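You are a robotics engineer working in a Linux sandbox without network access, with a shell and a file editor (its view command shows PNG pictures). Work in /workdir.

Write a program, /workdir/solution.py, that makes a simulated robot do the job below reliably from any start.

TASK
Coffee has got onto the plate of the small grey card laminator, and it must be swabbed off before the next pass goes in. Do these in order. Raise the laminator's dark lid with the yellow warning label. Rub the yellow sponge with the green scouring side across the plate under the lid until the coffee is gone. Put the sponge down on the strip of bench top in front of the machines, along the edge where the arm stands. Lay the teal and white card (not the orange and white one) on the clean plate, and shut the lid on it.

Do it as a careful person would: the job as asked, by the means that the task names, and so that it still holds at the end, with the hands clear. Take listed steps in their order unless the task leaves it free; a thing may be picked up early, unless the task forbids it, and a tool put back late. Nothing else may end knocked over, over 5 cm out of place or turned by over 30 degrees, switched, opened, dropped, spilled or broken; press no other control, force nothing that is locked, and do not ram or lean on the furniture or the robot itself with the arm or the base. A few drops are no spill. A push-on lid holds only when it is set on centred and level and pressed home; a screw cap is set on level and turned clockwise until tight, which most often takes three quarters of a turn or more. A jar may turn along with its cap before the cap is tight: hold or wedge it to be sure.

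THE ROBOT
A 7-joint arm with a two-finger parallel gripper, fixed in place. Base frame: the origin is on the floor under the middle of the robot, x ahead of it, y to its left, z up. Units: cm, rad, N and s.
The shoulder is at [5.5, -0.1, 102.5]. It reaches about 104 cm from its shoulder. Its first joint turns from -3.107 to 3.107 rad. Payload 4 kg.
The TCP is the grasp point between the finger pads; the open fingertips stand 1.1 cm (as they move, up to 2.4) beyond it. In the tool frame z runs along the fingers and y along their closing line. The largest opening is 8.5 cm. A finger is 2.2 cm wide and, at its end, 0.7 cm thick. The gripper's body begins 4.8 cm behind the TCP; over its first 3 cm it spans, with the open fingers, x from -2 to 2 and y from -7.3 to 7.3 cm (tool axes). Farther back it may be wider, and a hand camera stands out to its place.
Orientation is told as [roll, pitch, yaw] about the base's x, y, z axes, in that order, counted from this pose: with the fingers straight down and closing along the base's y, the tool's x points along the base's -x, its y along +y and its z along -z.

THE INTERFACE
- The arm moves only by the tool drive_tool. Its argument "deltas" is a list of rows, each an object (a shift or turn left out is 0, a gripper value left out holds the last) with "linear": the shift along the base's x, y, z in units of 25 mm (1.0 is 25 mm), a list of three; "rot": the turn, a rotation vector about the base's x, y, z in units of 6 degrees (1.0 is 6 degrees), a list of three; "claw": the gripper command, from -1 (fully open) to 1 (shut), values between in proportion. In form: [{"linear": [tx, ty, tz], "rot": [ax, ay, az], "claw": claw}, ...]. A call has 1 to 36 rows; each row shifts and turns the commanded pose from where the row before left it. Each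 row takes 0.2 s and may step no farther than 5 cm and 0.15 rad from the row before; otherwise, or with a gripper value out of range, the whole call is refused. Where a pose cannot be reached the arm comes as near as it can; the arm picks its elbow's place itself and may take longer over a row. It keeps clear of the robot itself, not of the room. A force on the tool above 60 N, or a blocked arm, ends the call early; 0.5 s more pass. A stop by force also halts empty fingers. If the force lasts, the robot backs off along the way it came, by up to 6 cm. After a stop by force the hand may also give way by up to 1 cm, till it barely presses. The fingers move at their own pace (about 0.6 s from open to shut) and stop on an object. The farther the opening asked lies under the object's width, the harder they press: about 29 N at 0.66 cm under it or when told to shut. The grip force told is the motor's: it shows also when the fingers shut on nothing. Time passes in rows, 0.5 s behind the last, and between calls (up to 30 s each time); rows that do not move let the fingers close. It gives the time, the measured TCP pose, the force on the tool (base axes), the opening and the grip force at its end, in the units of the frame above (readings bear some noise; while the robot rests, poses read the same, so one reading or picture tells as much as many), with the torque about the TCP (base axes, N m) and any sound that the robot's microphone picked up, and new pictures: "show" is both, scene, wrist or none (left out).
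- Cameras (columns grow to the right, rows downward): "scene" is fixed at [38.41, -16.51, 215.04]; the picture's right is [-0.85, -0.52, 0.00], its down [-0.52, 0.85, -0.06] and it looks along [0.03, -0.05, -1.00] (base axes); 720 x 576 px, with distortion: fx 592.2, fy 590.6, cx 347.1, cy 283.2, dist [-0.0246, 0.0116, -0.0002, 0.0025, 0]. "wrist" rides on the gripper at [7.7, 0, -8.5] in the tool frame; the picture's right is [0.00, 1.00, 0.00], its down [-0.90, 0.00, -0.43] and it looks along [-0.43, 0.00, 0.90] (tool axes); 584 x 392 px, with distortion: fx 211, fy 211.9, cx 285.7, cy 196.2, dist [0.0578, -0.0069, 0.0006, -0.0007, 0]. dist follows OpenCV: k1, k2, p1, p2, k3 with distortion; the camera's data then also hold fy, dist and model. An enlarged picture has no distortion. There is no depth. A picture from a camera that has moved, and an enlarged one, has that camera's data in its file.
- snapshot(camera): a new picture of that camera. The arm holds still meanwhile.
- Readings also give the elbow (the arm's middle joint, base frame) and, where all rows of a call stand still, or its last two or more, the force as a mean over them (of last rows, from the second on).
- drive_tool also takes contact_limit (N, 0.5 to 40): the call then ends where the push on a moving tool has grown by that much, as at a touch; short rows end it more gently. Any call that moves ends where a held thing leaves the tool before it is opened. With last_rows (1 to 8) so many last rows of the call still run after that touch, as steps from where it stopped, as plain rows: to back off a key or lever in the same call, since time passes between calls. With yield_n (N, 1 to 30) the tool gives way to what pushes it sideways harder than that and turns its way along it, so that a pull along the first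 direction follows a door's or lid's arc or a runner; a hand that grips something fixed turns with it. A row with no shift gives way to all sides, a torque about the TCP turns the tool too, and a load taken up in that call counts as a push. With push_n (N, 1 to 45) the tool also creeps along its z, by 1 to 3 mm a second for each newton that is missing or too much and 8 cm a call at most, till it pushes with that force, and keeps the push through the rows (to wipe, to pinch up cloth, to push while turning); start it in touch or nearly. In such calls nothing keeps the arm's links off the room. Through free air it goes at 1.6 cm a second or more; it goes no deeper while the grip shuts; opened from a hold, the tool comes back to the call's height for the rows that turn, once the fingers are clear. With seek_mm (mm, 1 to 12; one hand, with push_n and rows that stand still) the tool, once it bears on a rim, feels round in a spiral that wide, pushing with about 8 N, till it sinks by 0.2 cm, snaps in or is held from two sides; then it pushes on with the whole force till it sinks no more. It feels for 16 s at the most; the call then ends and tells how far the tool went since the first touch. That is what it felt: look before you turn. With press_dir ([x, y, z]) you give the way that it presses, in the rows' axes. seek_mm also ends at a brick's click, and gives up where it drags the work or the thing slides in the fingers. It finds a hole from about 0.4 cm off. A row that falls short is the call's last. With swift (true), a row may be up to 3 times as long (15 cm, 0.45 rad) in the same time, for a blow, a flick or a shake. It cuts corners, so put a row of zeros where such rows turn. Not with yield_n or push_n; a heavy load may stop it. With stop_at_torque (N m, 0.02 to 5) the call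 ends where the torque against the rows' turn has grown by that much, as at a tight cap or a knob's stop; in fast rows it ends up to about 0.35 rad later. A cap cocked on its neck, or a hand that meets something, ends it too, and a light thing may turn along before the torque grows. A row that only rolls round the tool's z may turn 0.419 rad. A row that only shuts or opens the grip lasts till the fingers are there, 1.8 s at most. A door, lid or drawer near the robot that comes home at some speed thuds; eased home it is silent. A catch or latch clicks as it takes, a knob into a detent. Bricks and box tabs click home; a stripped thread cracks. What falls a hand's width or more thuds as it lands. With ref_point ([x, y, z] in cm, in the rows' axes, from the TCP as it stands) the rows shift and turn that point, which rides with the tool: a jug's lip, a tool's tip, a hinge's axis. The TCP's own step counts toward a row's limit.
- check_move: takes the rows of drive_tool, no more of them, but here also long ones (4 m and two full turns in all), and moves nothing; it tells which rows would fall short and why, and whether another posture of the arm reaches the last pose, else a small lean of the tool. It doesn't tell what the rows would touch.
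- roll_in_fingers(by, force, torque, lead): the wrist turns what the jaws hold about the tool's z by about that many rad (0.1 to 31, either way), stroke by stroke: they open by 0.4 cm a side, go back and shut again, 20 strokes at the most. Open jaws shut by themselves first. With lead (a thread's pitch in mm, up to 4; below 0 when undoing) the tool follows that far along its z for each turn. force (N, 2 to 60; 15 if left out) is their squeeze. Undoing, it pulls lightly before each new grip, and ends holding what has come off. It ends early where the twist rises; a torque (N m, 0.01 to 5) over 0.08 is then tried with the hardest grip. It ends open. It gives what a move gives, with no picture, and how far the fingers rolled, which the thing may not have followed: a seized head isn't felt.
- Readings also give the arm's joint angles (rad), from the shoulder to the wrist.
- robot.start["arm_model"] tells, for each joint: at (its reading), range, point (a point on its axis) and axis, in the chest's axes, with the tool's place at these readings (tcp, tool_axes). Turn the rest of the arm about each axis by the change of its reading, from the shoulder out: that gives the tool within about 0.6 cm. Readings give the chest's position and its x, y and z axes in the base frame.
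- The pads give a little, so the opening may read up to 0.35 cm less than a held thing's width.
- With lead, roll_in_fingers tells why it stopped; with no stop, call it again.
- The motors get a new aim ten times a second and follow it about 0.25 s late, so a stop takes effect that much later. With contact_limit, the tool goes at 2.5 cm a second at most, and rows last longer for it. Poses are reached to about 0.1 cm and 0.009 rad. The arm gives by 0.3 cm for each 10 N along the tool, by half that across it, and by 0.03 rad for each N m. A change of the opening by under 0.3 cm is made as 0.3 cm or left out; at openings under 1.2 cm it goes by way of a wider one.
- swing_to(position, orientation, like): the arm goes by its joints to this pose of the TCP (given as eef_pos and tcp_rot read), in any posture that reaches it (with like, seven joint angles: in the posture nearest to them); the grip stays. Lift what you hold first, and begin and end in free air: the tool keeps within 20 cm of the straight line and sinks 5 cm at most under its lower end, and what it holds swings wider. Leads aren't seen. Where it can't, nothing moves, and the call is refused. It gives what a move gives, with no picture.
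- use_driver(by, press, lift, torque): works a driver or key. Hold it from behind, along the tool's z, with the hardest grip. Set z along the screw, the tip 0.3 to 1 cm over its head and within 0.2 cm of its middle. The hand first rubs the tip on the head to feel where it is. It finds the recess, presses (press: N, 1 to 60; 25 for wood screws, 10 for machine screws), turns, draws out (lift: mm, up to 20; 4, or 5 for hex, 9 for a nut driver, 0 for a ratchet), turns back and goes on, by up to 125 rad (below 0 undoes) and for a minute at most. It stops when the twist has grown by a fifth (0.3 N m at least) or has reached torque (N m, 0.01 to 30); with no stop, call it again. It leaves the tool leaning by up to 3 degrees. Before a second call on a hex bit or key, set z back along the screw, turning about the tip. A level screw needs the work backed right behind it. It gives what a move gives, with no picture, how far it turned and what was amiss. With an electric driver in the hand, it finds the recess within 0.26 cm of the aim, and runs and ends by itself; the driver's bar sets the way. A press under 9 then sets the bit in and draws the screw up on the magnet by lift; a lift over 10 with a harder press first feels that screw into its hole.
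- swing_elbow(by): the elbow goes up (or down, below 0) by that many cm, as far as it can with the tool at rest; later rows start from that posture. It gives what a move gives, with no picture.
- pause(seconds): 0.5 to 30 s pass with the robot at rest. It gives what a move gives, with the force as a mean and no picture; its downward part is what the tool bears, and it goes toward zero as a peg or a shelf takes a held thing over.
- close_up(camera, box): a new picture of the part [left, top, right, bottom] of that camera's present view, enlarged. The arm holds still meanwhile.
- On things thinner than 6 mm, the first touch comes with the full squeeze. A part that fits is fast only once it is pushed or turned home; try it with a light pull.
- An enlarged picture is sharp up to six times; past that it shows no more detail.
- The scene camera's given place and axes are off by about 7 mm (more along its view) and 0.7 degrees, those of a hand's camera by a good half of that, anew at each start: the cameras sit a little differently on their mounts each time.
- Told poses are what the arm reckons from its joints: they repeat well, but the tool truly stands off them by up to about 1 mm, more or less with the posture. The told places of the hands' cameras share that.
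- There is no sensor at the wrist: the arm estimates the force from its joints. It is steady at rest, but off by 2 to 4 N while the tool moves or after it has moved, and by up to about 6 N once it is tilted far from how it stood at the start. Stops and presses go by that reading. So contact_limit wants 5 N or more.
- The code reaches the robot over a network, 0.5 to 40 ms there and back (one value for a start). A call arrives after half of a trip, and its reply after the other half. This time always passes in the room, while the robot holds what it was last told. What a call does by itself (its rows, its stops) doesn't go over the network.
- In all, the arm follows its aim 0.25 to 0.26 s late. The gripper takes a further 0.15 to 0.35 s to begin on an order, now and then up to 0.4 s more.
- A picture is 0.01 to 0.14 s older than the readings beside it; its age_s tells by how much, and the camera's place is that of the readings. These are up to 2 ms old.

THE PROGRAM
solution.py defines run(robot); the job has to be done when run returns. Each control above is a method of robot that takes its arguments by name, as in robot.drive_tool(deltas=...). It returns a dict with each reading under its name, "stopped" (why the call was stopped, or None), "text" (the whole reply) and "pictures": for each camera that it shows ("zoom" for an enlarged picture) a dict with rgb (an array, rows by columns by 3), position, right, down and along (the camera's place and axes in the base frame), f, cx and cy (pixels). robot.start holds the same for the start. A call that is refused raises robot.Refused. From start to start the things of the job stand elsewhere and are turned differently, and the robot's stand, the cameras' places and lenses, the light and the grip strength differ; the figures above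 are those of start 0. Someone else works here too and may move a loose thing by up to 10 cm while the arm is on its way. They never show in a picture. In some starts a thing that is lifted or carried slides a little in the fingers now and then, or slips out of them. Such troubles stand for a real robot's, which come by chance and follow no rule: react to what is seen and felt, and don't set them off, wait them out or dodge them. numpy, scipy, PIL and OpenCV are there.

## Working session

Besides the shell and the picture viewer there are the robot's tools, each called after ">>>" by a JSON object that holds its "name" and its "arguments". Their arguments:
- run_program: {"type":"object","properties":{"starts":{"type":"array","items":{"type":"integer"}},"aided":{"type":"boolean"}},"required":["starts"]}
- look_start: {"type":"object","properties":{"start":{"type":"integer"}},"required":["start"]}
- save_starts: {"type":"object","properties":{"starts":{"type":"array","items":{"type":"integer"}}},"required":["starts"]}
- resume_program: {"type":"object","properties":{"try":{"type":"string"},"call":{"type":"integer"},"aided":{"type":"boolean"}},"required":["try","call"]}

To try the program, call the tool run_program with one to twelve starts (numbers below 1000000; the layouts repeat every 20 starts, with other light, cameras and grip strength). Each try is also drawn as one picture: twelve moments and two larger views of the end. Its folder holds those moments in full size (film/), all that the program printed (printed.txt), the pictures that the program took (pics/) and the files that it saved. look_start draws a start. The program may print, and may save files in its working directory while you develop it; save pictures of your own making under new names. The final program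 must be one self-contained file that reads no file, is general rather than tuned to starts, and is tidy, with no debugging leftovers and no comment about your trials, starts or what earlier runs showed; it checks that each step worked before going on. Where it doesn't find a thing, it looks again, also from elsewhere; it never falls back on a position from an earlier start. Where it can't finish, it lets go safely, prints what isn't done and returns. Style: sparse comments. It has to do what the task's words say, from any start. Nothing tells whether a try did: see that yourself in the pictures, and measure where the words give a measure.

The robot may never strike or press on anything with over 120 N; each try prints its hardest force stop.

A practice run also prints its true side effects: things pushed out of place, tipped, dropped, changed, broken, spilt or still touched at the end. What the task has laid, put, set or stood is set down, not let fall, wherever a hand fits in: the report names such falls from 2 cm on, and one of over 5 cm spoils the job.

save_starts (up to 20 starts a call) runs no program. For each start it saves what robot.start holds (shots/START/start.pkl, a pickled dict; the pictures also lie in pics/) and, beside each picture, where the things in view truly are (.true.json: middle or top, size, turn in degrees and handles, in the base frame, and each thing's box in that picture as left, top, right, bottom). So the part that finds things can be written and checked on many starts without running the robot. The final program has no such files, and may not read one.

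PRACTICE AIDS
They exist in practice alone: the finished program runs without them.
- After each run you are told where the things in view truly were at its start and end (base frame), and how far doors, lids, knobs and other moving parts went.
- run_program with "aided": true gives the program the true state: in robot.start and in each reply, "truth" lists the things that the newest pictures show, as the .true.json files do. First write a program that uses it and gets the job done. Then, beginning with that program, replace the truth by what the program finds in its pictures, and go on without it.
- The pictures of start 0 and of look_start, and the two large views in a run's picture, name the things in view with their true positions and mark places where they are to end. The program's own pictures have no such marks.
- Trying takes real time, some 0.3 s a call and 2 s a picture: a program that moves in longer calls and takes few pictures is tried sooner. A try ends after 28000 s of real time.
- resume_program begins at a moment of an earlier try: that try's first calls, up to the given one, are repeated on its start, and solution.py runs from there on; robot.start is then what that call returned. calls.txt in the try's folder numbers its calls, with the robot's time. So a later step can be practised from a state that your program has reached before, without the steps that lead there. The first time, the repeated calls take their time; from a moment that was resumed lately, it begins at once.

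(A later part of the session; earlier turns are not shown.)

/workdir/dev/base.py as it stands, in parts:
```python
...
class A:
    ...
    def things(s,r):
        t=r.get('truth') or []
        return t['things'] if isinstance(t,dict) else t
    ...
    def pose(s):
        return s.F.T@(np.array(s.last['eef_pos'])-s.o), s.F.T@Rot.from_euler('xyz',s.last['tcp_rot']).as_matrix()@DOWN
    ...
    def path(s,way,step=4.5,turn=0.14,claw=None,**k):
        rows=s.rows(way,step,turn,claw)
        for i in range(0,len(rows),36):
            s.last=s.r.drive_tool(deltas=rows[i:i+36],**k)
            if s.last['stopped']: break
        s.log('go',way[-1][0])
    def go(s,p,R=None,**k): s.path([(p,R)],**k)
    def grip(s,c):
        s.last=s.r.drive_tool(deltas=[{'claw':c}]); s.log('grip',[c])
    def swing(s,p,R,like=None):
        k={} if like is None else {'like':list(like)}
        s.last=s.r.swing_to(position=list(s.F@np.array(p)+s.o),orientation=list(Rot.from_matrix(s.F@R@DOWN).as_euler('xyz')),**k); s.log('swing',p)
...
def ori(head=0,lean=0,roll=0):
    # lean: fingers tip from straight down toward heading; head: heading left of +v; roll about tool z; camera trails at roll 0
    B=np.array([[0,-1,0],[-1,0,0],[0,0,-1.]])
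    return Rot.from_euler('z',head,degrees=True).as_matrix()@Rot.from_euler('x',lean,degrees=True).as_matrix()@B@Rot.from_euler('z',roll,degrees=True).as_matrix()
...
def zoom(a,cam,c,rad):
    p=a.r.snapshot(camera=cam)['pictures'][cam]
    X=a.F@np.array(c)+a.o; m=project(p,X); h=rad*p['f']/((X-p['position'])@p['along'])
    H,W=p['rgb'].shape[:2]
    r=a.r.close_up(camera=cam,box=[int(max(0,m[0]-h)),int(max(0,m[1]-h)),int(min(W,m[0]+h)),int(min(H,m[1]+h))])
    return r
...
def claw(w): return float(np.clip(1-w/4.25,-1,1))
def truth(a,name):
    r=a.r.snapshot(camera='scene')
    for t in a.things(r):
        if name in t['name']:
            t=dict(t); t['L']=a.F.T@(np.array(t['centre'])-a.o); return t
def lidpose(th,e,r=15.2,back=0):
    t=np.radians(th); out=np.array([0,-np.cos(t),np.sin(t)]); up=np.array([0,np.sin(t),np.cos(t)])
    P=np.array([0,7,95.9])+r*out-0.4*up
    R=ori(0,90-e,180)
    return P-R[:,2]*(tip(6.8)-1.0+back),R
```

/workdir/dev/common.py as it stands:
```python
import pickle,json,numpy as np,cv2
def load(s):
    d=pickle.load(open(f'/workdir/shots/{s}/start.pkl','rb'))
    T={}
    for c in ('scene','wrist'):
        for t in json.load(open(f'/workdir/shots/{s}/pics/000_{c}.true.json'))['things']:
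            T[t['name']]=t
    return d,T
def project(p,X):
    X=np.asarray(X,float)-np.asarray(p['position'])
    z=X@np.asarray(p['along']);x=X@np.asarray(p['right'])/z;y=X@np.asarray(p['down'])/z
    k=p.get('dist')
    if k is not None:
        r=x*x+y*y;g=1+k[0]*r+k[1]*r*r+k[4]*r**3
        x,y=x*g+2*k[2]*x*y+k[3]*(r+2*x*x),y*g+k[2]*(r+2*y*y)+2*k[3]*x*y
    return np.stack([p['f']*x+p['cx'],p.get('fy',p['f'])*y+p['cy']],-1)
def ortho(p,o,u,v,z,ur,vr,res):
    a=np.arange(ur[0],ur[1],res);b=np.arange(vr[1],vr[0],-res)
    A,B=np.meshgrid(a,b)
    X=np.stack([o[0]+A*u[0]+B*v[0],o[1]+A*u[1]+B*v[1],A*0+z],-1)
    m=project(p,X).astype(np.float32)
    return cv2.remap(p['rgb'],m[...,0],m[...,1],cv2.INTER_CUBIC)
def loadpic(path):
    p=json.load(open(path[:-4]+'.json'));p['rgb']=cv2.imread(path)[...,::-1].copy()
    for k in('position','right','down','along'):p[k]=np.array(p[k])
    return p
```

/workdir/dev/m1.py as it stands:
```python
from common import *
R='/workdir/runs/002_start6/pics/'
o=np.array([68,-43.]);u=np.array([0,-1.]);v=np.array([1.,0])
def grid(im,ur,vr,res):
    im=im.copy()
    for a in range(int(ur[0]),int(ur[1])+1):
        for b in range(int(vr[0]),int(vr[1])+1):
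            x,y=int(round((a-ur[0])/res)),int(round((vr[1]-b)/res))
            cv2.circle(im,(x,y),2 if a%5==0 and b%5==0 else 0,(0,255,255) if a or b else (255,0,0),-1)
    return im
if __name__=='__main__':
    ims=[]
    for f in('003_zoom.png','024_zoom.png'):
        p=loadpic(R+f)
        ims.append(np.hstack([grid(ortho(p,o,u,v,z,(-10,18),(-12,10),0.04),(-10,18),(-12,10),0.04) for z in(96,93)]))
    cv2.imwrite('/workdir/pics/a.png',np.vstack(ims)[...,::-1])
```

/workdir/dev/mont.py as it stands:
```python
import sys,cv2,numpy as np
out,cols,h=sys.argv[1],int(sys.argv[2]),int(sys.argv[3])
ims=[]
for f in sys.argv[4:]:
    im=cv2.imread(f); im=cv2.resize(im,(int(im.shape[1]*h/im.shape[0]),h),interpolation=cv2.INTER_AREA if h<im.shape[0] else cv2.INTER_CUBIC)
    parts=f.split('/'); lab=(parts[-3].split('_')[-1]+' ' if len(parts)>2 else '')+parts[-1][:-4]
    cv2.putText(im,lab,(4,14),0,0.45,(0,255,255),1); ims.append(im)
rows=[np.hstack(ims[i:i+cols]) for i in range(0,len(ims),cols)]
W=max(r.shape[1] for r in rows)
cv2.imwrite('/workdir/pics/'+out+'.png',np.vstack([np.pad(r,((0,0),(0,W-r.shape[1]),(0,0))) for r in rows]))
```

>>> {"name": "run_program", "arguments": {"starts": [6,9], "aided": true}}

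```text
start 6: the program ran to its end; ended at 34 s after 29 calls; force stops 0; side effects: none; picture: runs/003_start6/film.png
truly, at the start (base frame, cm): card laminator hot lid middle [68.1, -43.0, 94.9], turned to -0.0 degrees (shut 0.0, open 95.0); sponge middle [49.2, -31.7, 89.6]; binding bench front top [42.5, 50.0, 88.0], turned -90.0 degrees; archive pass middle [43.4, -47.6, 88.0], turned -65.0 degrees; laminator plate top [68.0, -43.0, 93.5], turned -90.0 degrees; staple cartridge middle [41.5, -5.0, 88.9], turned -88.0 degrees
truly, at the end (base frame, cm): card laminator hot lid middle [75.0, -43.0, 102.8], turned to 95.0 degrees (shut 0.0, open 95.0); sponge middle [49.2, -31.7, 89.6]; binding bench front top [42.5, 50.0, 88.0], turned -90.0 degrees; archive pass middle [43.4, -47.6, 88.0], turned -65.0 degrees; laminator plate top [68.4, -43.0, 93.5], turned -91.0 degrees; card laminator power switch middle [58.6, -54.2, 91.0], slid to 0.0 (shut 0.0, open 1.2); card laminator start key middle [65.2, -55.1, 93.8], slid to -0.0 (shut 0.0, open 0.2); card laminator middle [68.8, -48.0, 91.8], turned -91.0 degrees; shelf card middle [42.5, -60.0, 88.0], turned -99.0 degrees; card laminator cord middle [86.7, -54.3, 91.1]; staple cartridge middle [41.5, -5.0, 88.9], turned -88.0 degrees
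truly, parts that move: card laminator hot lid turns from 0 (shut) to 95 (open) degrees: -0 at the start, -0 to 95 on the way, 95 at the end; card laminator power switch slides from 0 (shut) to 12 (open) mm: 0 at the start, 0 to 0 on the way, 0 at the end; card laminator start key slides from 0 (shut) to 2 (open) mm: -0 at the start, -0 to -0 on the way, -0 at the end; cover drawer slides from 0 (shut) to 343 (open) mm: 0 at the start, 0 to 0 on the way, 0 at the end; electric stapler magazine cover turns from 0 (shut) to 95 (open) degrees: -0 at the start, -0 to -0 on the way, -0 at the end
0.    -8.03 100.91] -> [  0.01  -7.98 100.92] F [ 4.6 -2.3 -3.2] w 7.0 20.9 q [-1.7   1.23 -1.34  1.64  0.09  0.14  1.18]  
20 [0.46, -0.22, 1.15] [20.9]
go [  0.    -6.96 103.37] -> [ -0.02  -6.87 103.4 ] F [ 5.   1.8 -5.6] w 7.0 20.6 q [-1.65  1.12 -1.29  1.58  0.05  0.22  1.11]  
30 [0.51, -0.18, 0.28] [31.3]
go [  0.    -5.49 105.61] -> [ -0.01  -5.5  105.49] F [ 5.2  0.5 -6.6] w 7.0 20.5 q [-1.59  1.03 -1.24  1.5   0.03  0.29  1.04]  
40 [0.32, -0.15, 0.75] [41.0]
go [  0.    -3.65 107.56] -> [  0.02  -3.62 107.45] F [ 4.   1.8 -8.6] w 7.0 20.1 q [-1.52  0.96 -1.18  1.41  0.01  0.37  0.98]  
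50 [0.31, -0.07, 0.39] [51.5]
go [  0.    -1.51 109.17] -> [ -0.02  -1.54 109.01] F [  4.8   1.  -11. ] w 7.0 20.7 q [-1.42  0.9  -1.09  1.3   0.01  0.46  0.9 ]  
60 [0.45, -0.17, 0.25] [61.5]
go [  0.     0.88 110.38] -> [ -0.02   0.75 110.17] F [  4.1   0.1 -13.9] w 7.0 21.0 q [-1.31  0.87 -1.    1.18  0.02  0.56  0.83]  
70 [0.29, 0.13, 0.62] [71.5]
go [  0.     3.44 111.15] -> [  0.08   3.49 111.86] F [  0.7  -1.2 -15.5] w 7.0 20.4 q [-1.19  0.87 -0.92  1.    0.04  0.69  0.76]  
80 [0.16, 0.1, 0.29] [87.0]
go [  0.     6.09 111.48] -> [  0.1    6.   111.25] F [  2.8  -4.  -15.4] w 7.0 21.5 q [-1.08  0.9  -0.84  0.86  0.08  0.78  0.7 ]  
90 [-0.07, -0.05, -0.05] [91.5]
go [  0.     7.16 111.48] -> [  0.07   7.09 111.28] F [  3.9  -8.5 -11.4] w 7.0 21.7 q [-1.03  0.92 -0.82  0.78  0.1   0.83  0.67]  
94 [0.36, -0.08, 0.62] [95.0]
time: 27.8
eef_pos: [75.09, -43.07, 111.28]
tcp_rot: [-0.005, 0.915, 3.131]
contact_force: [-8.5, -3.9, -11.4]
torque: [0.36, -0.08, 0.62]
width: 7.0
grip_force: 21.7
joint angles: [-1.026, 0.92, -0.817, 0.782, 0.099, 0.834, 0.674]
elbow: [22.59, -28.81, 128.37]
joints allow a turn about the tool's z of: [4.014, -2.618]
chest position: [0.02, -0.02, 102.5]
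chest axes: [[1.0, 0.0, -0.0002], [0.0, 1.0, 0.0002], [0.0002, -0.0002, 1.0]]
grip [-1] -> [  0.02   7.12 110.7 ] F [ 1.8 -2.1  1.7] w 8.52 0.0 q [-1.03  0.92 -0.82  0.8   0.1   0.81  0.7 ]  
go [  0.     2.43 115.18] -> [ -0.15   2.52 116.01] F [ 2.3 -1.6  0.6] w 8.52 0.0 q [-1.12  0.82 -0.85  0.83  0.06  0.9   0.68]  
{'name': 'card laminator hot lid', 'centre': [75.0, -43.0, 102.8], 'handles': [[76.3, -43.0, 110.5]], 'moves': 'turns', 'axis': [0.01, 1.0, 0.0], 'pivot': [75.4, -43.0, 95.9], 'now': 95.0, 'shut_open': [0.0, 95.0], 'L': array([  0. ,   7. , 102.8])}
go [  0 -12 103] -> [ -0.02 -11.85 103.13] F [ 2.2 -0.8 -0.3] w 8.52 0.0 q [-1.41  0.74 -0.87  1.32  0.07  0.77  0.8 ]

start 9: the program ran to its end; ended at 35 s after 29 calls; force stops 0; side effects: none; picture: runs/003_start9/film.png
truly, at the start (base frame, cm): card laminator hot lid middle [24.8, -78.6, 94.9], turned to -0.0 degrees (shut 0.0, open 95.0); sponge middle [19.9, -47.7, 89.6]; binding bench front top [72.5, 5.3, 88.0], turned -135.0 degrees; archive pass middle [17.3, -56.1, 88.0], turned 9.0 degrees; laminator plate top [24.8, -78.5, 93.5], turned -135.0 degrees; staple cartridge middle [32.9, -32.9, 88.9], turned -133.0 degrees
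truly, at the end (base frame, cm): card laminator hot lid middle [29.7, -83.4, 102.8], turned to 94.4 degrees (shut 0.0, open 95.0); sponge middle [19.9, -47.7, 89.6]; binding bench front top [72.5, 5.3, 88.0], turned -135.0 degrees; archive pass middle [17.3, -56.1, 88.0], turned 9.0 degrees; laminator plate top [25.2, -78.7, 93.5], turned -136.0 degrees; card laminator power switch middle [10.3, -79.6, 91.0], slid to 0.0 (shut 0.0, open 1.2); card laminator start key middle [14.3, -84.9, 93.8], slid to -0.0 (shut 0.0, open 0.2); card laminator middle [21.9, -82.5, 91.8], turned -136.0 degrees; shelf card middle [-5.3, -72.5, 88.0], turned -144.0 degrees; cover drawer middle [13.5, -70.2, 74.0], slid to 0.0 (shut 0.0, open 34.3); card laminator cord middle [30.0, -99.7, 91.1]; card laminator plug middle [31.4, -104.9, 103.0], turned -135.0 degrees; staple cartridge middle [32.9, -32.9, 88.9], turned -133.0 degrees; pencil drawer middle [13.5, -70.2, 59.5], slid to 0.0 (shut 0.0, open 34.3)
truly, parts that move: card laminator hot lid turns from 0 (shut) to 95 (open) degrees: -0 at the start, -0 to 95 on the way, 94.4 at the end; card laminator power switch slides from 0 (shut) to 12 (open) mm: 0 at the start, 0 to 0 on the way, 0 at the end; card laminator start key slides from 0 (shut) to 2 (open) mm: -0 at the start, -0 to -0 on the way, -0 at the end; cover drawer slides from 0 (shut) to 343 (open) mm: 0 at the start, 0 to 0 on the way, 0 at the end; pencil drawer slides from 0 (shut) to 343 (open) mm: 0 at the start, 0 to 0 on the way, 0 at the end; electric stapler magazine cover turns from 0 (shut) to 95 (open) degrees: -0 at the start, -0 to -0 on the way, -0 at the end
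] [10.3]
go [  0.    -8.03 100.91] -> [ -0.01  -8.02 100.9 ] F [-0.7  3.8 -4.9] w 6.99 17.3 q [-2.28  1.14 -1.15  1.53 -0.85  0.15  1.99]  
20 [-0.13, 0.31, -0.67] [20.7]
go [  0.    -6.96 103.37] -> [ -0.01  -6.9  103.37] F [ 1.2  2.3 -4.7] w 6.99 17.0 q [-2.19  0.98 -0.97  1.46 -0.9   0.28  1.86]  
30 [0.16, -0.12, 0.2] [31.2]
go [  0.    -5.49 105.61] -> [  0.01  -5.48 105.54] F [ 0.1  2.7 -5.1] w 6.99 17.0 q [-2.08  0.87 -0.8   1.37 -0.86  0.39  1.67]  
40 [0.12, -0.02, 0.04] [41.2]
go [  0.    -3.65 107.56] -> [ -0.    -3.58 107.51] F [ 0.2  4.  -7.7] w 6.99 17.3 q [-1.95  0.81 -0.64  1.26 -0.8   0.48  1.49]  
50 [0.11, 0.14, 0.07] [51.9]
go [  0.    -1.51 109.17] -> [ -0.01  -1.53 109.  ] F [ 2.1  6.  -9.8] w 6.99 17.4 q [-1.83  0.79 -0.5   1.14 -0.72  0.58  1.3 ]  
60 [0.29, 0.21, 0.27] [61.5]
go [  0.     0.88 110.38] -> [ -0.01   0.89 110.24] F [  0.    2.  -11.6] w 6.99 17.7 q [-1.72  0.81 -0.37  0.98 -0.64  0.68  1.13]  
70 [0.29, 0.39, 0.17] [72.1]
go [  0.     3.44 111.15] -> [ -0.04   3.36 110.94] F [  0.    2.  -11.1] w 6.99 17.0 q [-1.62  0.86 -0.27  0.79 -0.56  0.8   0.98]  
80 [0.3, 0.28, 0.05] [82.1]
go [  0.     6.09 111.48] -> [ -0.04   6.17 111.22] F [-3.  -0.1 -9.1] w 6.99 17.3 q [-1.53  0.95 -0.18  0.54 -0.49  0.94  0.84]  
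90 [0.1, 0.45, -0.17] [93.0]
go [  0.     7.16 111.48] -> [ -0.     7.25 111.2 ] F [-6.4 -3.  -7.9] w 6.99 17.8 q [-1.5   1.02 -0.15  0.39 -0.47  1.03  0.77]  
94 [-0.19, 0.51, -0.68] [95.0]
time: 29.9
eef_pos: [29.93, -83.63, 111.2]
tcp_rot: [-0.011, 0.913, 2.342]
contact_force: [2.4, 6.6, -7.9]
torque: [-0.19, 0.51, -0.68]
width: 6.99
grip_force: 17.8
joint angles: [-1.499, 1.018, -0.15, 0.386, -0.468, 1.033, 0.768]
elbow: [7.99, -35.69, 124.69]
joints allow a turn about the tool's z of: [3.84, -2.269]
chest position: [0.03, -0.01, 102.48]
chest axes: [[1.0, 0.0, -0.0001], [0.0, 1.0, 0.0], [0.0001, 0.0, 1.0]]
grip [-1] -> [ -0.08   7.16 111.31] F [0.4 2.2 0.6] w 8.53 0.0 q [-1.5   1.   -0.15  0.42 -0.47  1.01  0.77]  
go [  0.     2.43 115.18] -> [  0.18   2.32 116.25] F [-0.4  2.3 -0.7] w 8.53 0.2 q [-1.58  0.88 -0.19  0.52 -0.49  1.06  0.83]  
{'name': 'card laminator hot lid', 'centre': [29.7, -83.4, 102.8], 'handles': [[30.6, -84.3, 110.5]], 'moves': 'turns', 'axis': [0.72, 0.69, 0.0], 'pivot': [30.0, -83.7, 95.9], 'now': 94.4, 'shut_open': [0.0, 95.0], 'L': array([  0.  ,   6.93, 102.8 ])}
go [  0 -12 103] -> [ -0.07 -12.01 103.13] F [0.  0.6 1.2] w 8.53 0.0 q [-1.75  0.68 -0.22  1.19 -0.49  0.85  1.08]
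```

```bash
cd /workdir/runs; head -12 003_start6/printed.txt; head -12 003_start9/printed.txt; ls 003_start6/pics/*.png | xargs -n1 basename | tr '\n' ' '; python3 ../dev/mont.py a 3 391 $(ls 003_start6/pics/*.png | sed -n '3p;5p;6p;7p;9p;11p') $(ls 003_start9/pics/*.png | sed -n '8p;9p;11p')
```

```text
swing [  0. -25. 112.] -> [  0.02 -25.   112.02] F [ 3.  -1.2  1. ] w 8.52 0.0 q [-1.91  0.66 -1.25  1.43  0.03  0.93  0.92]  
go [  0.   -13.71  96.67] -> [ -0.02 -13.71  96.63] F [ 3.8 -1.9 -0.5] w 8.52 0.1 q [-1.86  1.45 -1.41  1.77  0.18  0.1   1.32]  
go [ 0.   -8.82 95.63] -> [-0.01 -8.83 95.63] F [ 5.4 -3.1 -0.2] w 8.52 0.0 q [-1.74  1.47 -1.39  1.69  0.19  0.07  1.32]  
grip [-0.53] -> [ 0.01 -8.83 95.62] F [ 4.1 -3.1  0.2] w 7.0 21.4 q [-1.74  1.47 -1.39  1.69  0.19  0.07  1.32]  
go [ 0.   -8.82 96.44] -> [-0.   -8.82 96.49] F [ 2.6 -3.2 -1.1] w 7.0 21.1 q [-1.73  1.42 -1.38  1.69  0.17  0.08  1.29]  
3 [0.03, -0.15, 0.06] [3.3]
go [ 0.   -8.78 97.24] -> [-0.   -8.77 97.18] F [ 4.4 -1.9 -2.3] w 7.0 20.8 q [-1.73  1.4  -1.38  1.68  0.16  0.08  1.28]  
6 [0.21, -0.25, 0.59] [6.1]
go [ 0.   -8.65 98.31] -> [ 0.01 -8.65 98.3 ] F [ 3.5 -1.8 -2.9] w 7.0 20.9 q [-1.72  1.34 -1.36  1.67  0.14  0.1   1.24]  
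10 [0.25, -0.27, 0.14] [10.4]
go [  0.    -8.03 100.91] -> [  0.01  -7.98 100.92] F [ 4.6 -2.3 -3.2] w 7.0 20.9 q [-1.7   1.23 -1.34  1.64  0.09  0.14  1.18]  
20 [0.46, -0.22, 1.15] [20.9]
swing [  0. -25. 112.] -> [  0.03 -25.02 112.04] F [-2.1  2.4  0.4] w 8.53 0.0 q [-2.23  0.47 -0.56  1.37 -0.48  0.95  1.2 ]  
go [  0.   -13.71  96.67] -> [ -0.01 -13.7   96.65] F [-0.7  2.4 -0.1] w 8.53 0.1 q [-2.47  1.41 -1.35  1.68 -0.77  0.05  2.22]  
go [ 0.   -8.82 95.63] -> [-0.04 -8.84 95.59] F [-2.8  1.9 -1.1] w 8.53 0.0 q [-2.36  1.45 -1.35  1.58 -0.75  0.03  2.2 ]  
grip [-0.53] -> [ 0.01 -8.85 95.61] F [-2.   1.4 -1.4] w 6.99 17.5 q [-2.36  1.43 -1.34  1.58 -0.76  0.03  2.19]  
go [ 0.   -8.82 96.44] -> [-0.02 -8.85 96.36] F [-1.3  1.4 -4.4] w 6.99 17.5 q [-2.35  1.4  -1.32  1.58 -0.77  0.04  2.17]  
3 [-0.21, -0.09, 0.13] [2.9]
go [ 0.   -8.78 97.24] -> [-0.01 -8.78 97.33] F [-0.6 -0.5 -4.4] w 6.99 17.3 q [-2.34  1.35 -1.3   1.57 -0.79  0.05  2.14]  
6 [-0.1, -0.29, 0.16] [6.7]
go [ 0.   -8.65 98.31] -> [-0.01 -8.67 98.28] F [-1.8 -0.6 -3.8] w 6.99 17.2 q [-2.33  1.28 -1.26  1.57 -0.81  0.08  2.1 ]  
10 [-0.37, 0.15, -0.7] [10.3]
go [  0.    -8.03 100.91] -> [ -0.01  -8.02 100.9 ] F [-0.7  3.8 -4.9] w 6.99 17.3 q [-2.28  1.14 -1.15  1.53 -0.85  0.15  1.99]  
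20 [-0.13, 0.31, -0.67] [20.7]
000_scene.png 000_wrist.png 003_wrist.png 004_zoom.png 006_wrist.png 010_wrist.png 025_wrist.png 029_scene.png 031_wrist.png 032_zoom.png 033_scene.png 034_zoom.png 
```

View /workdir/pics/a.png

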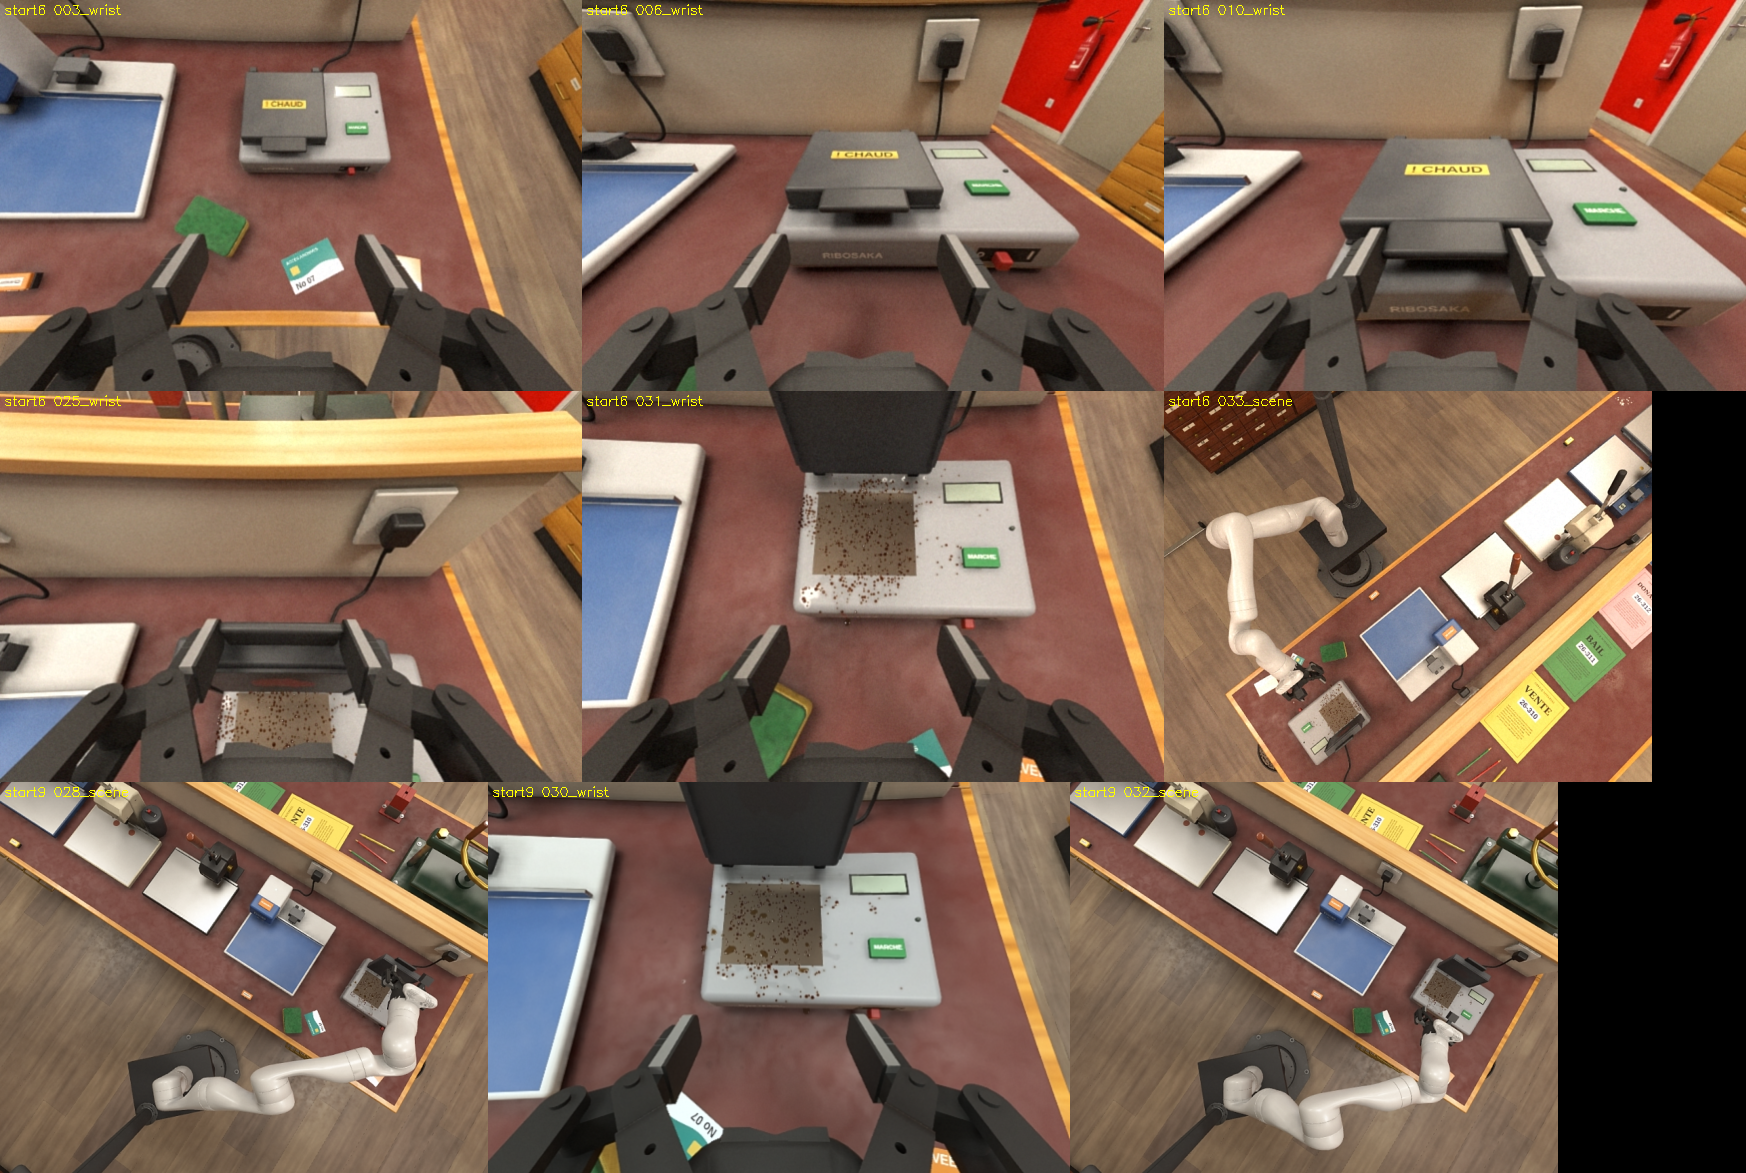

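```bash
cd /workdir/dev; cat > m2.py <<'E'
from common import *
from m1 import grid
import sys
ims=[]
for R,fs,o,yaw in(('/workdir/runs/003_start6/pics/',('032_zoom.png','034_zoom.png'),[68.4,-43],-91),('/workdir/runs/003_start9/pics/',('031_zoom.png','033_zoom.png'),[25.2,-78.7],-136)):
    a=np.radians(yaw);u=np.array([np.cos(a),np.sin(a)]);v=np.array([-u[1],u[0]])
    ims.append(np.hstack([grid(ortho(loadpic(R+f),o,u,v,93.5,(-11,13),(-11,10),0.04),(-11,13),(-11,10),0.04) for f in fs]))
cv2.imwrite('/workdir/pics/a.png',np.vstack(ims)[...,::-1])
E
python3 m2.py
```

```text
(no output)
```

View /workdir/pics/a.png

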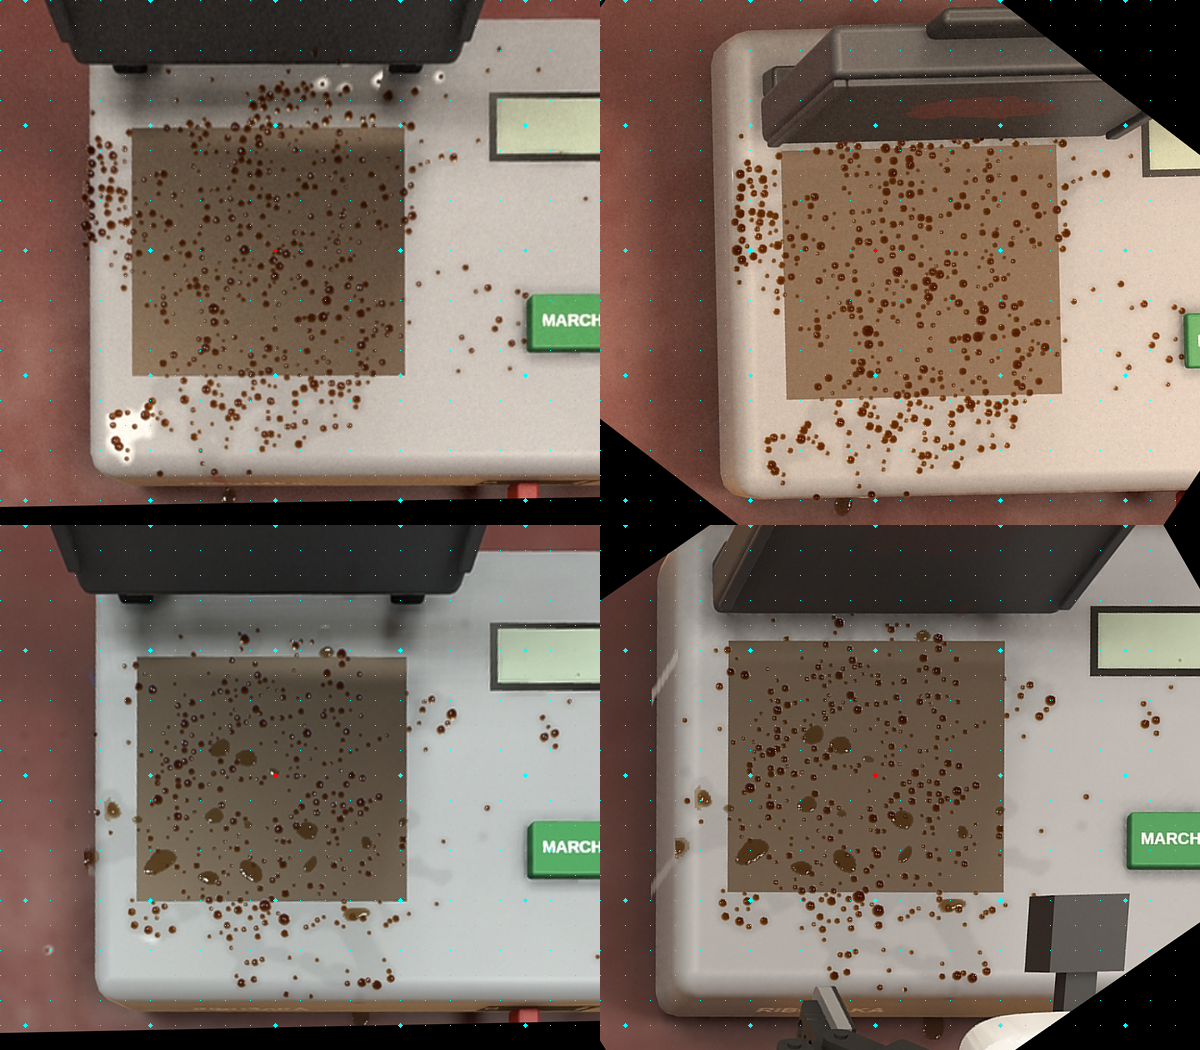

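```bash
cd /workdir; cat >> dev/base.py <<'E'
def now(a): return [t['now'] for t in a.things(a.last) if 'hot lid' in t['name']]
def sponge_true(a):
    t=truth(a,'sponge'); c=(np.array(t['corners'])-a.o)@a.F
    e=[c[1]-c[0],c[2]-c[1]]; e=max(e,key=lambda d:np.hypot(*d[:2]))
    return t['L'],np.degrees(np.arctan2(-e[0],e[1])),t
E
cat dev/base.py - > solution.py <<'E'
def run(robot):
    a=A(robot)
    p=np.array([0,-25,112.]); b=a.F@p+a.o
    a.swing(p,ori(0,45,180),[np.arctan2(b[1],b[0]-5.5),.4,0,1.3,0,1.0,0])
    a.go(*lidpose(0,15,back=5))
    a.go(*lidpose(0,15,14.8),contact_limit=10)
    for t0,t1,e0 in((0,10,15),(10,40,15),(40,70,8),(70,94,8)):
        n=now(a)[0]; print('now',n)
        if abs(n-t0)>5: break
        a.go(*lidpose(t0,e0,14.8))
        a.grip(claw(6.6))
        a.path([lidpose(t,e0+t-t0,14.8) for t in np.linspace(t0,t1,11)[1:]])
        print(now(a)); a.grip(-1); a.last=robot.pause(seconds=2); print(now(a))
    if now(a)[0]<90:
        t0=now(a)[0]
        a.go(*lidpose(t0,15,14.8)); a.grip(claw(6.8))
        for th in np.linspace(t0,93,10)[1:]:
            a.go(*lidpose(th,15+th*23/95,14.8),step=1); print(now(a))
        a.grip(-1)
    p,R=a.pose(); a.go(p-6*R[:,2])
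    a.go([0,-12,103],ori(0,40,180))
    zoom(a,'wrist',[0,0,94],10)
    c,h,t=sponge_true(a); h=(h+122)%180-122
    print(c,h)
    R=ori(h,42,180)
    g=np.array([c[0],c[1],90.9])-0.7*np.array([R[0,2],R[1,2],0])
    a.go(g+[0,0,8],R); a.go(g,R,contact_limit=8)
    robot.snapshot(camera='wrist')
    for w in (5.6,5.2,4.8): a.grip(claw(w))
    robot.snapshot(camera='wrist')
    a.go(g+[0,0,10],R,step=2); print(sponge_true(a))
    R=ori(0,42,180)
    a.go([0,-1.5,100],R,step=3); print(sponge_true(a)[:2])
    a.go([0,-1.5,95],R,step=.3,contact_limit=6);print(sponge_true(a)[:2])
    robot.snapshot(camera='wrist')
    z=a.pose()[0][2]
    for i in range(3):
        a.go([-3,-1.5,z],step=1);print(sponge_true(a)[:2])
        a.go([3,-1.5,z],step=1);print(sponge_true(a)[:2])
        a.go([0,-1.5,z],step=1)
        a.path([([0,-1.5,z+3],R),([0,-13,101],R)]);zoom(a,'wrist',[0,0,94],10)
        a.path([([0,-1.5,z+3],R),([0,-1.5,z+.5],R),([0,-1.5,z],R)])
E
```

```text
(no output)
```

>>> {"name": "run_program", "arguments": {"starts": [6], "aided": true}}

```text
start 6: the program ran to its end; ended at 95 s after 69 calls; force stops 0; side effects: bench sponge is still touched; picture: runs/004_start6/film.png
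truly, at the start (base frame, cm): card laminator hot lid middle [68.1, -43.0, 94.9], turned to -0.0 degrees (shut 0.0, open 95.0); sponge middle [49.2, -31.7, 89.6]; binding bench front top [42.5, 50.0, 88.0], turned -90.0 degrees; archive pass middle [43.4, -47.6, 88.0], turned -65.0 degrees; laminator plate top [68.0, -43.0, 93.5], turned -90.0 degrees; staple cartridge middle [41.5, -5.0, 88.9], turned -88.0 degrees
truly, at the end (base frame, cm): card laminator hot lid middle [74.4, -43.0, 102.8], turned to 93.3 degrees (shut 0.0, open 95.0); sponge middle [67.2, -42.9, 95.1]; binding bench front top [42.5, 50.0, 88.0], turned -90.0 degrees; archive pass middle [43.4, -47.6, 88.0], turned -65.0 degrees; laminator plate top [68.0, -43.0, 93.5], turned -90.0 degrees; card laminator middle [68.5, -48.0, 91.8], turned -90.0 degrees; card laminator start key middle [65.0, -55.2, 93.8], slid to -0.0 (shut 0.0, open 0.2); card laminator power switch middle [58.4, -54.4, 91.0], slid to 0.0 (shut 0.0, open 1.2); card laminator cord middle [86.5, -54.2, 91.1]; shelf card middle [42.5, -60.0, 88.0], turned -99.0 degrees; electric stapler magazine cover middle [77.1, -4.0, 92.8], turned to -0.0 degrees (shut 0.0, open 95.0); electric stapler middle [67.0, -4.0, 94.2], turned -90.0 degrees
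truly, parts that move: card laminator hot lid turns from 0 (shut) to 95 (open) degrees: -0 at the start, -0 to 93.3 on the way, 93.3 at the end; card laminator power switch slides from 0 (shut) to 12 (open) mm: 0 at the start, 0 to 0 on the way, 0 at the end; card laminator start key slides from 0 (shut) to 2 (open) mm: -0 at the start, -0 to -0 on the way, -0 at the end; cover drawer slides from 0 (shut) to 343 (open) mm: 0 at the start, 0 to 0 on the way, 0 at the end; pencil drawer slides from 0 (shut) to 343 (open) mm: 0 at the start, 0 to 0 on the way, 0 at the end; electric stapler magazine cover turns from 0 (shut) to 95 (open) degrees: -0 at the start, -0 to -0 on the way, -0 at the end; electric stapler staple key slides from 0 (shut) to 2 (open) mm: -0 at the start, -0 to -0 on the way, -0 at the end
1.2 -1.7  3.7] w 4.96 5.7 q [-1.14  0.89 -0.69  1.18  0.01  0.63  0.81] stopped in row 15: the force on the tool changed by as much as was asked; the commanded pose now lies on the row's line, as far along as the tool got 
(array([-0. , -0.8, 95.1]), np.float64(-178.69804732742114))
go [-3.   -1.5  96.59] -> [-2.96 -1.58 96.61] F [ 4.2 -1.2  2.3] w 4.92 5.2 q [-1.13  0.84 -0.69  1.29  0.    0.56  0.78]  
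(array([-2.8, -0.9, 95.1]), np.float64(-179.3489396197705))
go [ 3.   -1.5  96.59] -> [ 2.6  -1.44 96.56] F [ 0.3 -1.2  4. ] w 4.96 5.3 q [-1.15  0.94 -0.69  1.08  0.01  0.71  0.84]  
(array([ 2.4, -0.8, 95.1]), np.float64(-178.71267105847502))
go [ 0.   -1.5  96.59] -> [ 0.34 -1.61 96.63] F [ 4.6 -2.3  2.3] w 4.92 4.9 q [-1.15  0.89 -0.69  1.18  0.    0.64  0.82]  
go [  0 -13 101] -> [ -0.07 -12.96 100.86] F [ 3.  -0.9 -0.1] w 4.92 4.4 q [-1.44  0.73 -0.82  1.42 -0.08  0.68  0.95]  
go [ 0.   -1.5  96.59] -> [-0.   -1.46 96.73] F [ 2.7 -0.6  2.8] w 4.92 4.9 q [-1.14  0.89 -0.67  1.17 -0.01  0.66  0.83]  
go [-3.   -1.5  96.59] -> [-2.89 -1.57 96.56] F [ 4.8 -1.4  2.8] w 4.96 5.3 q [-1.13  0.84 -0.67  1.27 -0.02  0.58  0.8 ]  
(array([-2.8, -0.9, 95.1]), np.float64(-178.04749095060043))
go [ 3.   -1.5  96.59] -> [ 2.59 -1.43 96.64] F [ 1.3 -1.5  3. ] w 4.92 5.0 q [-1.13  0.93 -0.66  1.07 -0.01  0.72  0.85]  
(array([ 2.5, -0.8, 95.1]), np.float64(-178.69804732742116))
go [ 0.   -1.5  96.59] -> [ 0.36 -1.57 96.6 ] F [ 5.2 -2.   2.3] w 4.92 5.1 q [-1.13  0.89 -0.66  1.17 -0.01  0.65  0.83]  
go [  0 -13 101] -> [ -0.09 -12.93 100.82] F [ 2.3 -1.1  1.2] w 4.92 4.9 q [-1.44  0.74 -0.83  1.41 -0.06  0.68  0.94]  
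go [ 0.   -1.5  96.59] -> [ 0.02 -1.44 96.71] F [ 2.1 -0.8  2.9] w 4.92 5.2 q [-1.14  0.89 -0.68  1.17  0.    0.65  0.82]  
go [-3.   -1.5  96.59] -> [-2.84 -1.64 96.55] F [ 5.8 -1.7  3.1] w 4.96 5.0 q [-1.13  0.84 -0.68  1.29 -0.    0.56  0.78]  
(array([-2.7, -1. , 95.1]), np.float64(-178.71267105847502))
go [ 3.   -1.5  96.59] -> [ 2.73 -1.43 96.63] F [ 1.2 -0.5  3.2] w 4.92 4.7 q [-1.14  0.94 -0.68  1.08  0.    0.71  0.84]  
(array([ 2.6, -0.8, 95.1]), np.float64(-178.69804732742114))
go [ 0.   -1.5  96.59] -> [ 0.18 -1.62 96.58] F [ 4.2 -0.9  3.4] w 4.96 5.0 q [-1.14  0.89 -0.68  1.18 -0.    0.64  0.82]  
go [  0 -13 101] -> [ -0.08 -12.91 100.9 ] F [ 2.9 -0.2  1.2] w 4.92 4.1 q [-1.43  0.73 -0.81  1.42 -0.08  0.68  0.95]  
go [ 0.   -1.5  96.59] -> [-0.06 -1.46 96.7 ] F [ 2.4 -1.3  3.4] w 4.92 5.6 q [-1.13  0.88 -0.66  1.18 -0.02  0.65  0.83]
```

```bash
cd /workdir/runs; head -48 004_start6/printed.txt | sed 's/ q \[.*\]//' | cut -c1-200; python3 ../dev/mont.py a 3 391 $(ls 004_start6/pics/*wrist.png | sed -n '3p;4p;5p') $(ls 004_start6/pics/*zoom.png | sed -n '1p;2p;4p')
```

```text
swing [  0. -25. 112.] -> [ -0.   -25.01 112.02] F [ 3.2 -2.1  1.4] w 8.52 0.0  
go [  0.   -13.64  96.96] -> [ -0.01 -13.64  96.98] F [ 4.3 -1.2 -0.1] w 8.52 0.0  
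go [ 0.   -8.41 95.66] -> [-0.03 -8.44 95.62] F [ 5.  -2.9 -0.3] w 8.52 0.1  
now -0.0
go [ 0.   -8.41 95.66] -> [-0.03 -8.43 95.62] F [ 4.8 -2.9 -0.3] w 8.52 0.0  
grip [-0.55] -> [-0.   -8.37 95.63] F [ 2.8 -0.5 -1. ] w 7.0 17.6  
go [ 0.   -8.22 98.35] -> [-0.01 -8.21 98.4 ] F [ 0.8 -1.9 -2.8] w 7.0 18.0  
[10.3]
grip [-1] -> [ 0.09 -8.3  98.44] F [ 3.9 -1.   0.4] w 8.52 0.1  
[10.3]
now 10.3
go [ 0.   -8.26 98.24] -> [-0.07 -8.23 98.29] F [ 3.6 -2.4  0.7] w 8.52 0.1  
grip [-0.55] -> [-0.02 -8.22 98.26] F [ 3.2 -2.2  0.1] w 7.0 18.2  
go [  0.    -5.04 105.56] -> [ -0.02  -5.04 105.53] F [ 3.3 -4.1 -0.3] w 7.0 17.8  
[39.8]
grip [-1] -> [ -0.03  -5.04 105.54] F [ 2.3 -1.2  0.4] w 8.52 0.2  
[39.8]
now 39.8
go [  0.    -5.22 105.2 ] -> [  0.07  -5.31 105.2 ] F [ 3.7 -2.4  0.5] w 8.52 0.1  
grip [-0.55] -> [  0.01  -5.23 105.17] F [ 4.3 -2.   0.2] w 7.0 17.6  
go [  0.     1.06 110.06] -> [  0.01   0.97 110.03] F [ 0.6 -2.8 -0.4] w 7.0 17.3  
[69.4]
grip [-1] -> [  0.04   1.07 110.08] F [ 3.2 -1.5  0.6] w 8.52 0.0  
[69.7]
now 69.7
go [  0.     0.93 109.76] -> [ -0.04   0.84 109.73] F [ 4.  -2.9  0.3] w 8.52 0.1  
grip [-0.55] -> [ -0.03   0.95 109.71] F [ 5.4 -2.8 -0.4] w 7.0 17.9  
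go [  0.     7.09 111.03] -> [  0.     7.03 111.01] F [-0.3 -5.  -0.9] w 7.0 17.8  
[93.3]
grip [-1] -> [  0.     7.05 111.  ] F [ 2.5 -2.6  0. ] w 8.52 0.1  
[93.3]
go [  0.02   1.97 114.21] -> [  0.03   1.95 114.25] F [ 3.9 -1.   1.3] w 8.52 0.1  
go [  0 -12 103] -> [  0.03 -12.03 103.03] F [ 2.  -0.6  1.1] w 8.52 0.0  
[-11.3 -18.8  89.6] -116.56505117707799
go [-11.72 -18.59  98.9 ] -> [-11.71 -18.58  98.81] F [ 0.8 -0.1 -0.2] w 8.52 0.1  
go [-11.72 -18.59  90.9 ] -> [-11.66 -18.59  90.87] F [ 1.9 -0.5  0. ] w 8.52 0.0  
grip [-0.32] -> [-11.69 -18.58  91.03] F [ 1.2 -0.2  2.3] w 5.72 3.1  
grip [-0.22] -> [-11.71 -18.58  91.06] F [ 0.4 -0.1  2.6] w 5.32 4.2  
grip [-0.13] -> [-11.67 -18.59  91.03] F [0.3 0.4 3.4] w 4.96 4.8  
go [-11.72 -18.59 100.9 ] -> [-11.7  -18.56 100.84] F [ 0.9 -0.7 -1.4] w 4.92 4.4  
(array([-11.1, -18.8,  99.1]), np.float64(-115.68814343564733), {'name': 'sponge', 'centre': [49.2, -31.9, 99.1], 'corners': [[53.9, -29.4, 97.8], [48.3, -26.6, 97.7], [44.5, -34.5, 97.8], [50.0, -37.
go [  0.   -1.5 100. ] -> [-0.   -1.47 99.89] F [2.9 0.3 0.3] w 4.92 4.6  
(array([-0. , -0.8, 98.1]), np.float64(-178.69804732742116))
go [ 0.  -1.5 95. ] -> [ 0.02 -1.44 96.59] F [ 1.2 -1.7  3.7] w 4.96 5.7 stopped in row 15: the force on the tool changed by as much as was asked; the commanded pose now lies on the row's line, as far
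(array([-0. , -0.8, 95.1]), np.float64(-178.69804732742114))
go [-3.   -1.5  96.59] -> [-2.96 -1.58 96.61] F [ 4.2 -1.2  2.3] w 4.92 5.2  
(array([-2.8, -0.9, 95.1]), np.float64(-179.3489396197705))
go [ 3.   -1.5  96.59] -> [ 2.6  -1.44 96.56] F [ 0.3 -1.2  4. ] w 4.96 5.3  
```

View /workdir/pics/a.png

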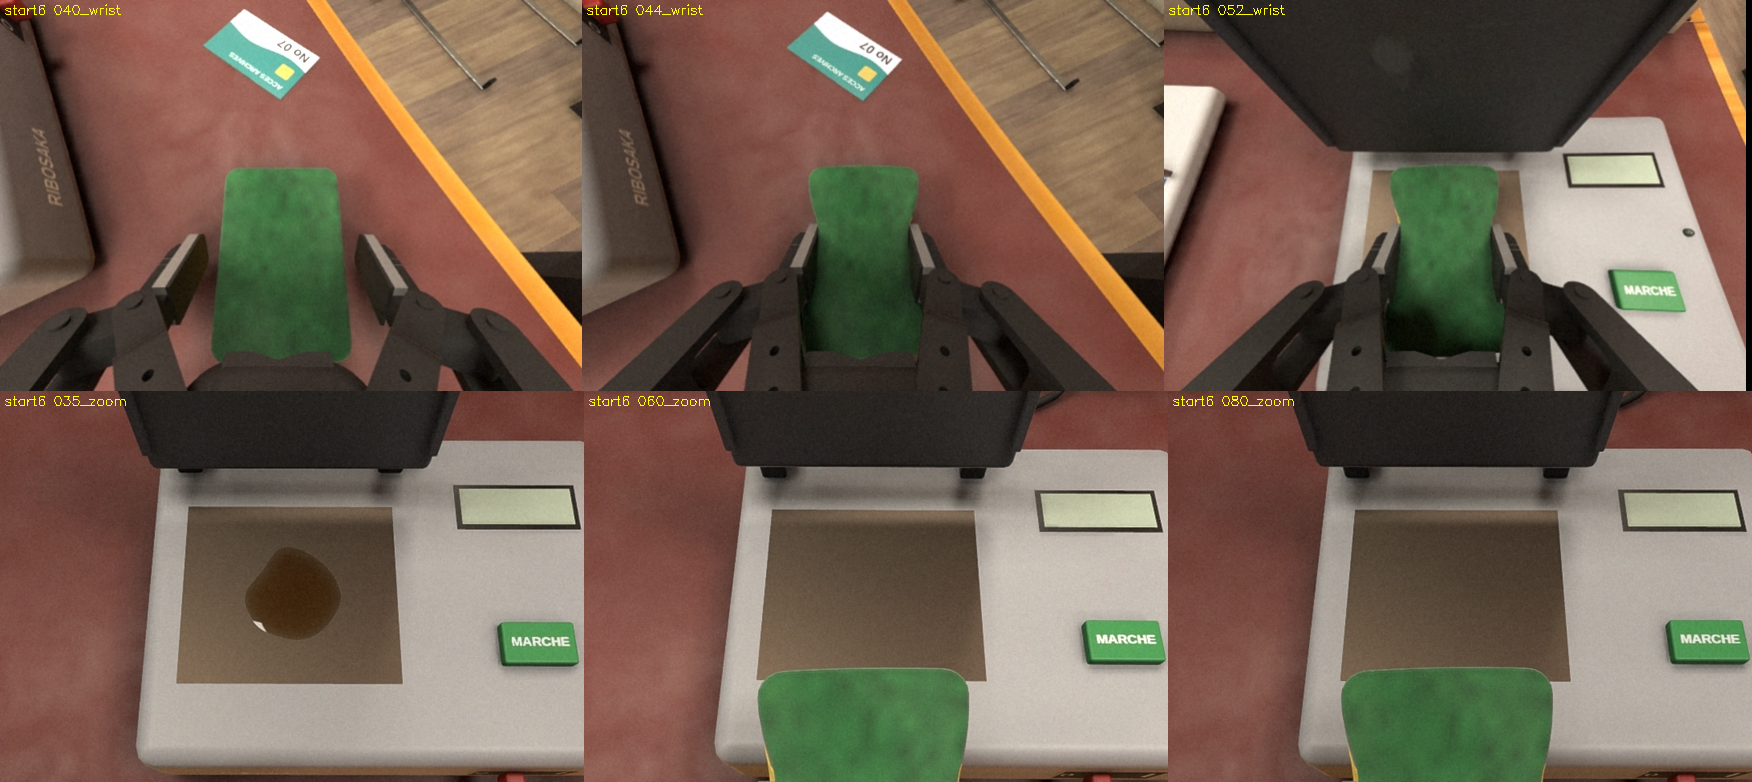

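```bash
cd /workdir/dev; cat > m3.py <<'E'
from common import *
from m1 import grid,o,u,v
ims=[grid(ortho(loadpic('/workdir/runs/'+f),o,u,v,88,(-8,14),(-38,-18),0.04),(-8,14),(-38,-18),0.04) for f in('004_start6/pics/040_wrist.png','002_start6/pics/021_zoom.png','002_start6/pics/000_wrist.png')]
cv2.imwrite('/workdir/pics/a.png',np.hstack(ims)[...,::-1])
E
python3 m3.py
```

```text
(no output)
```

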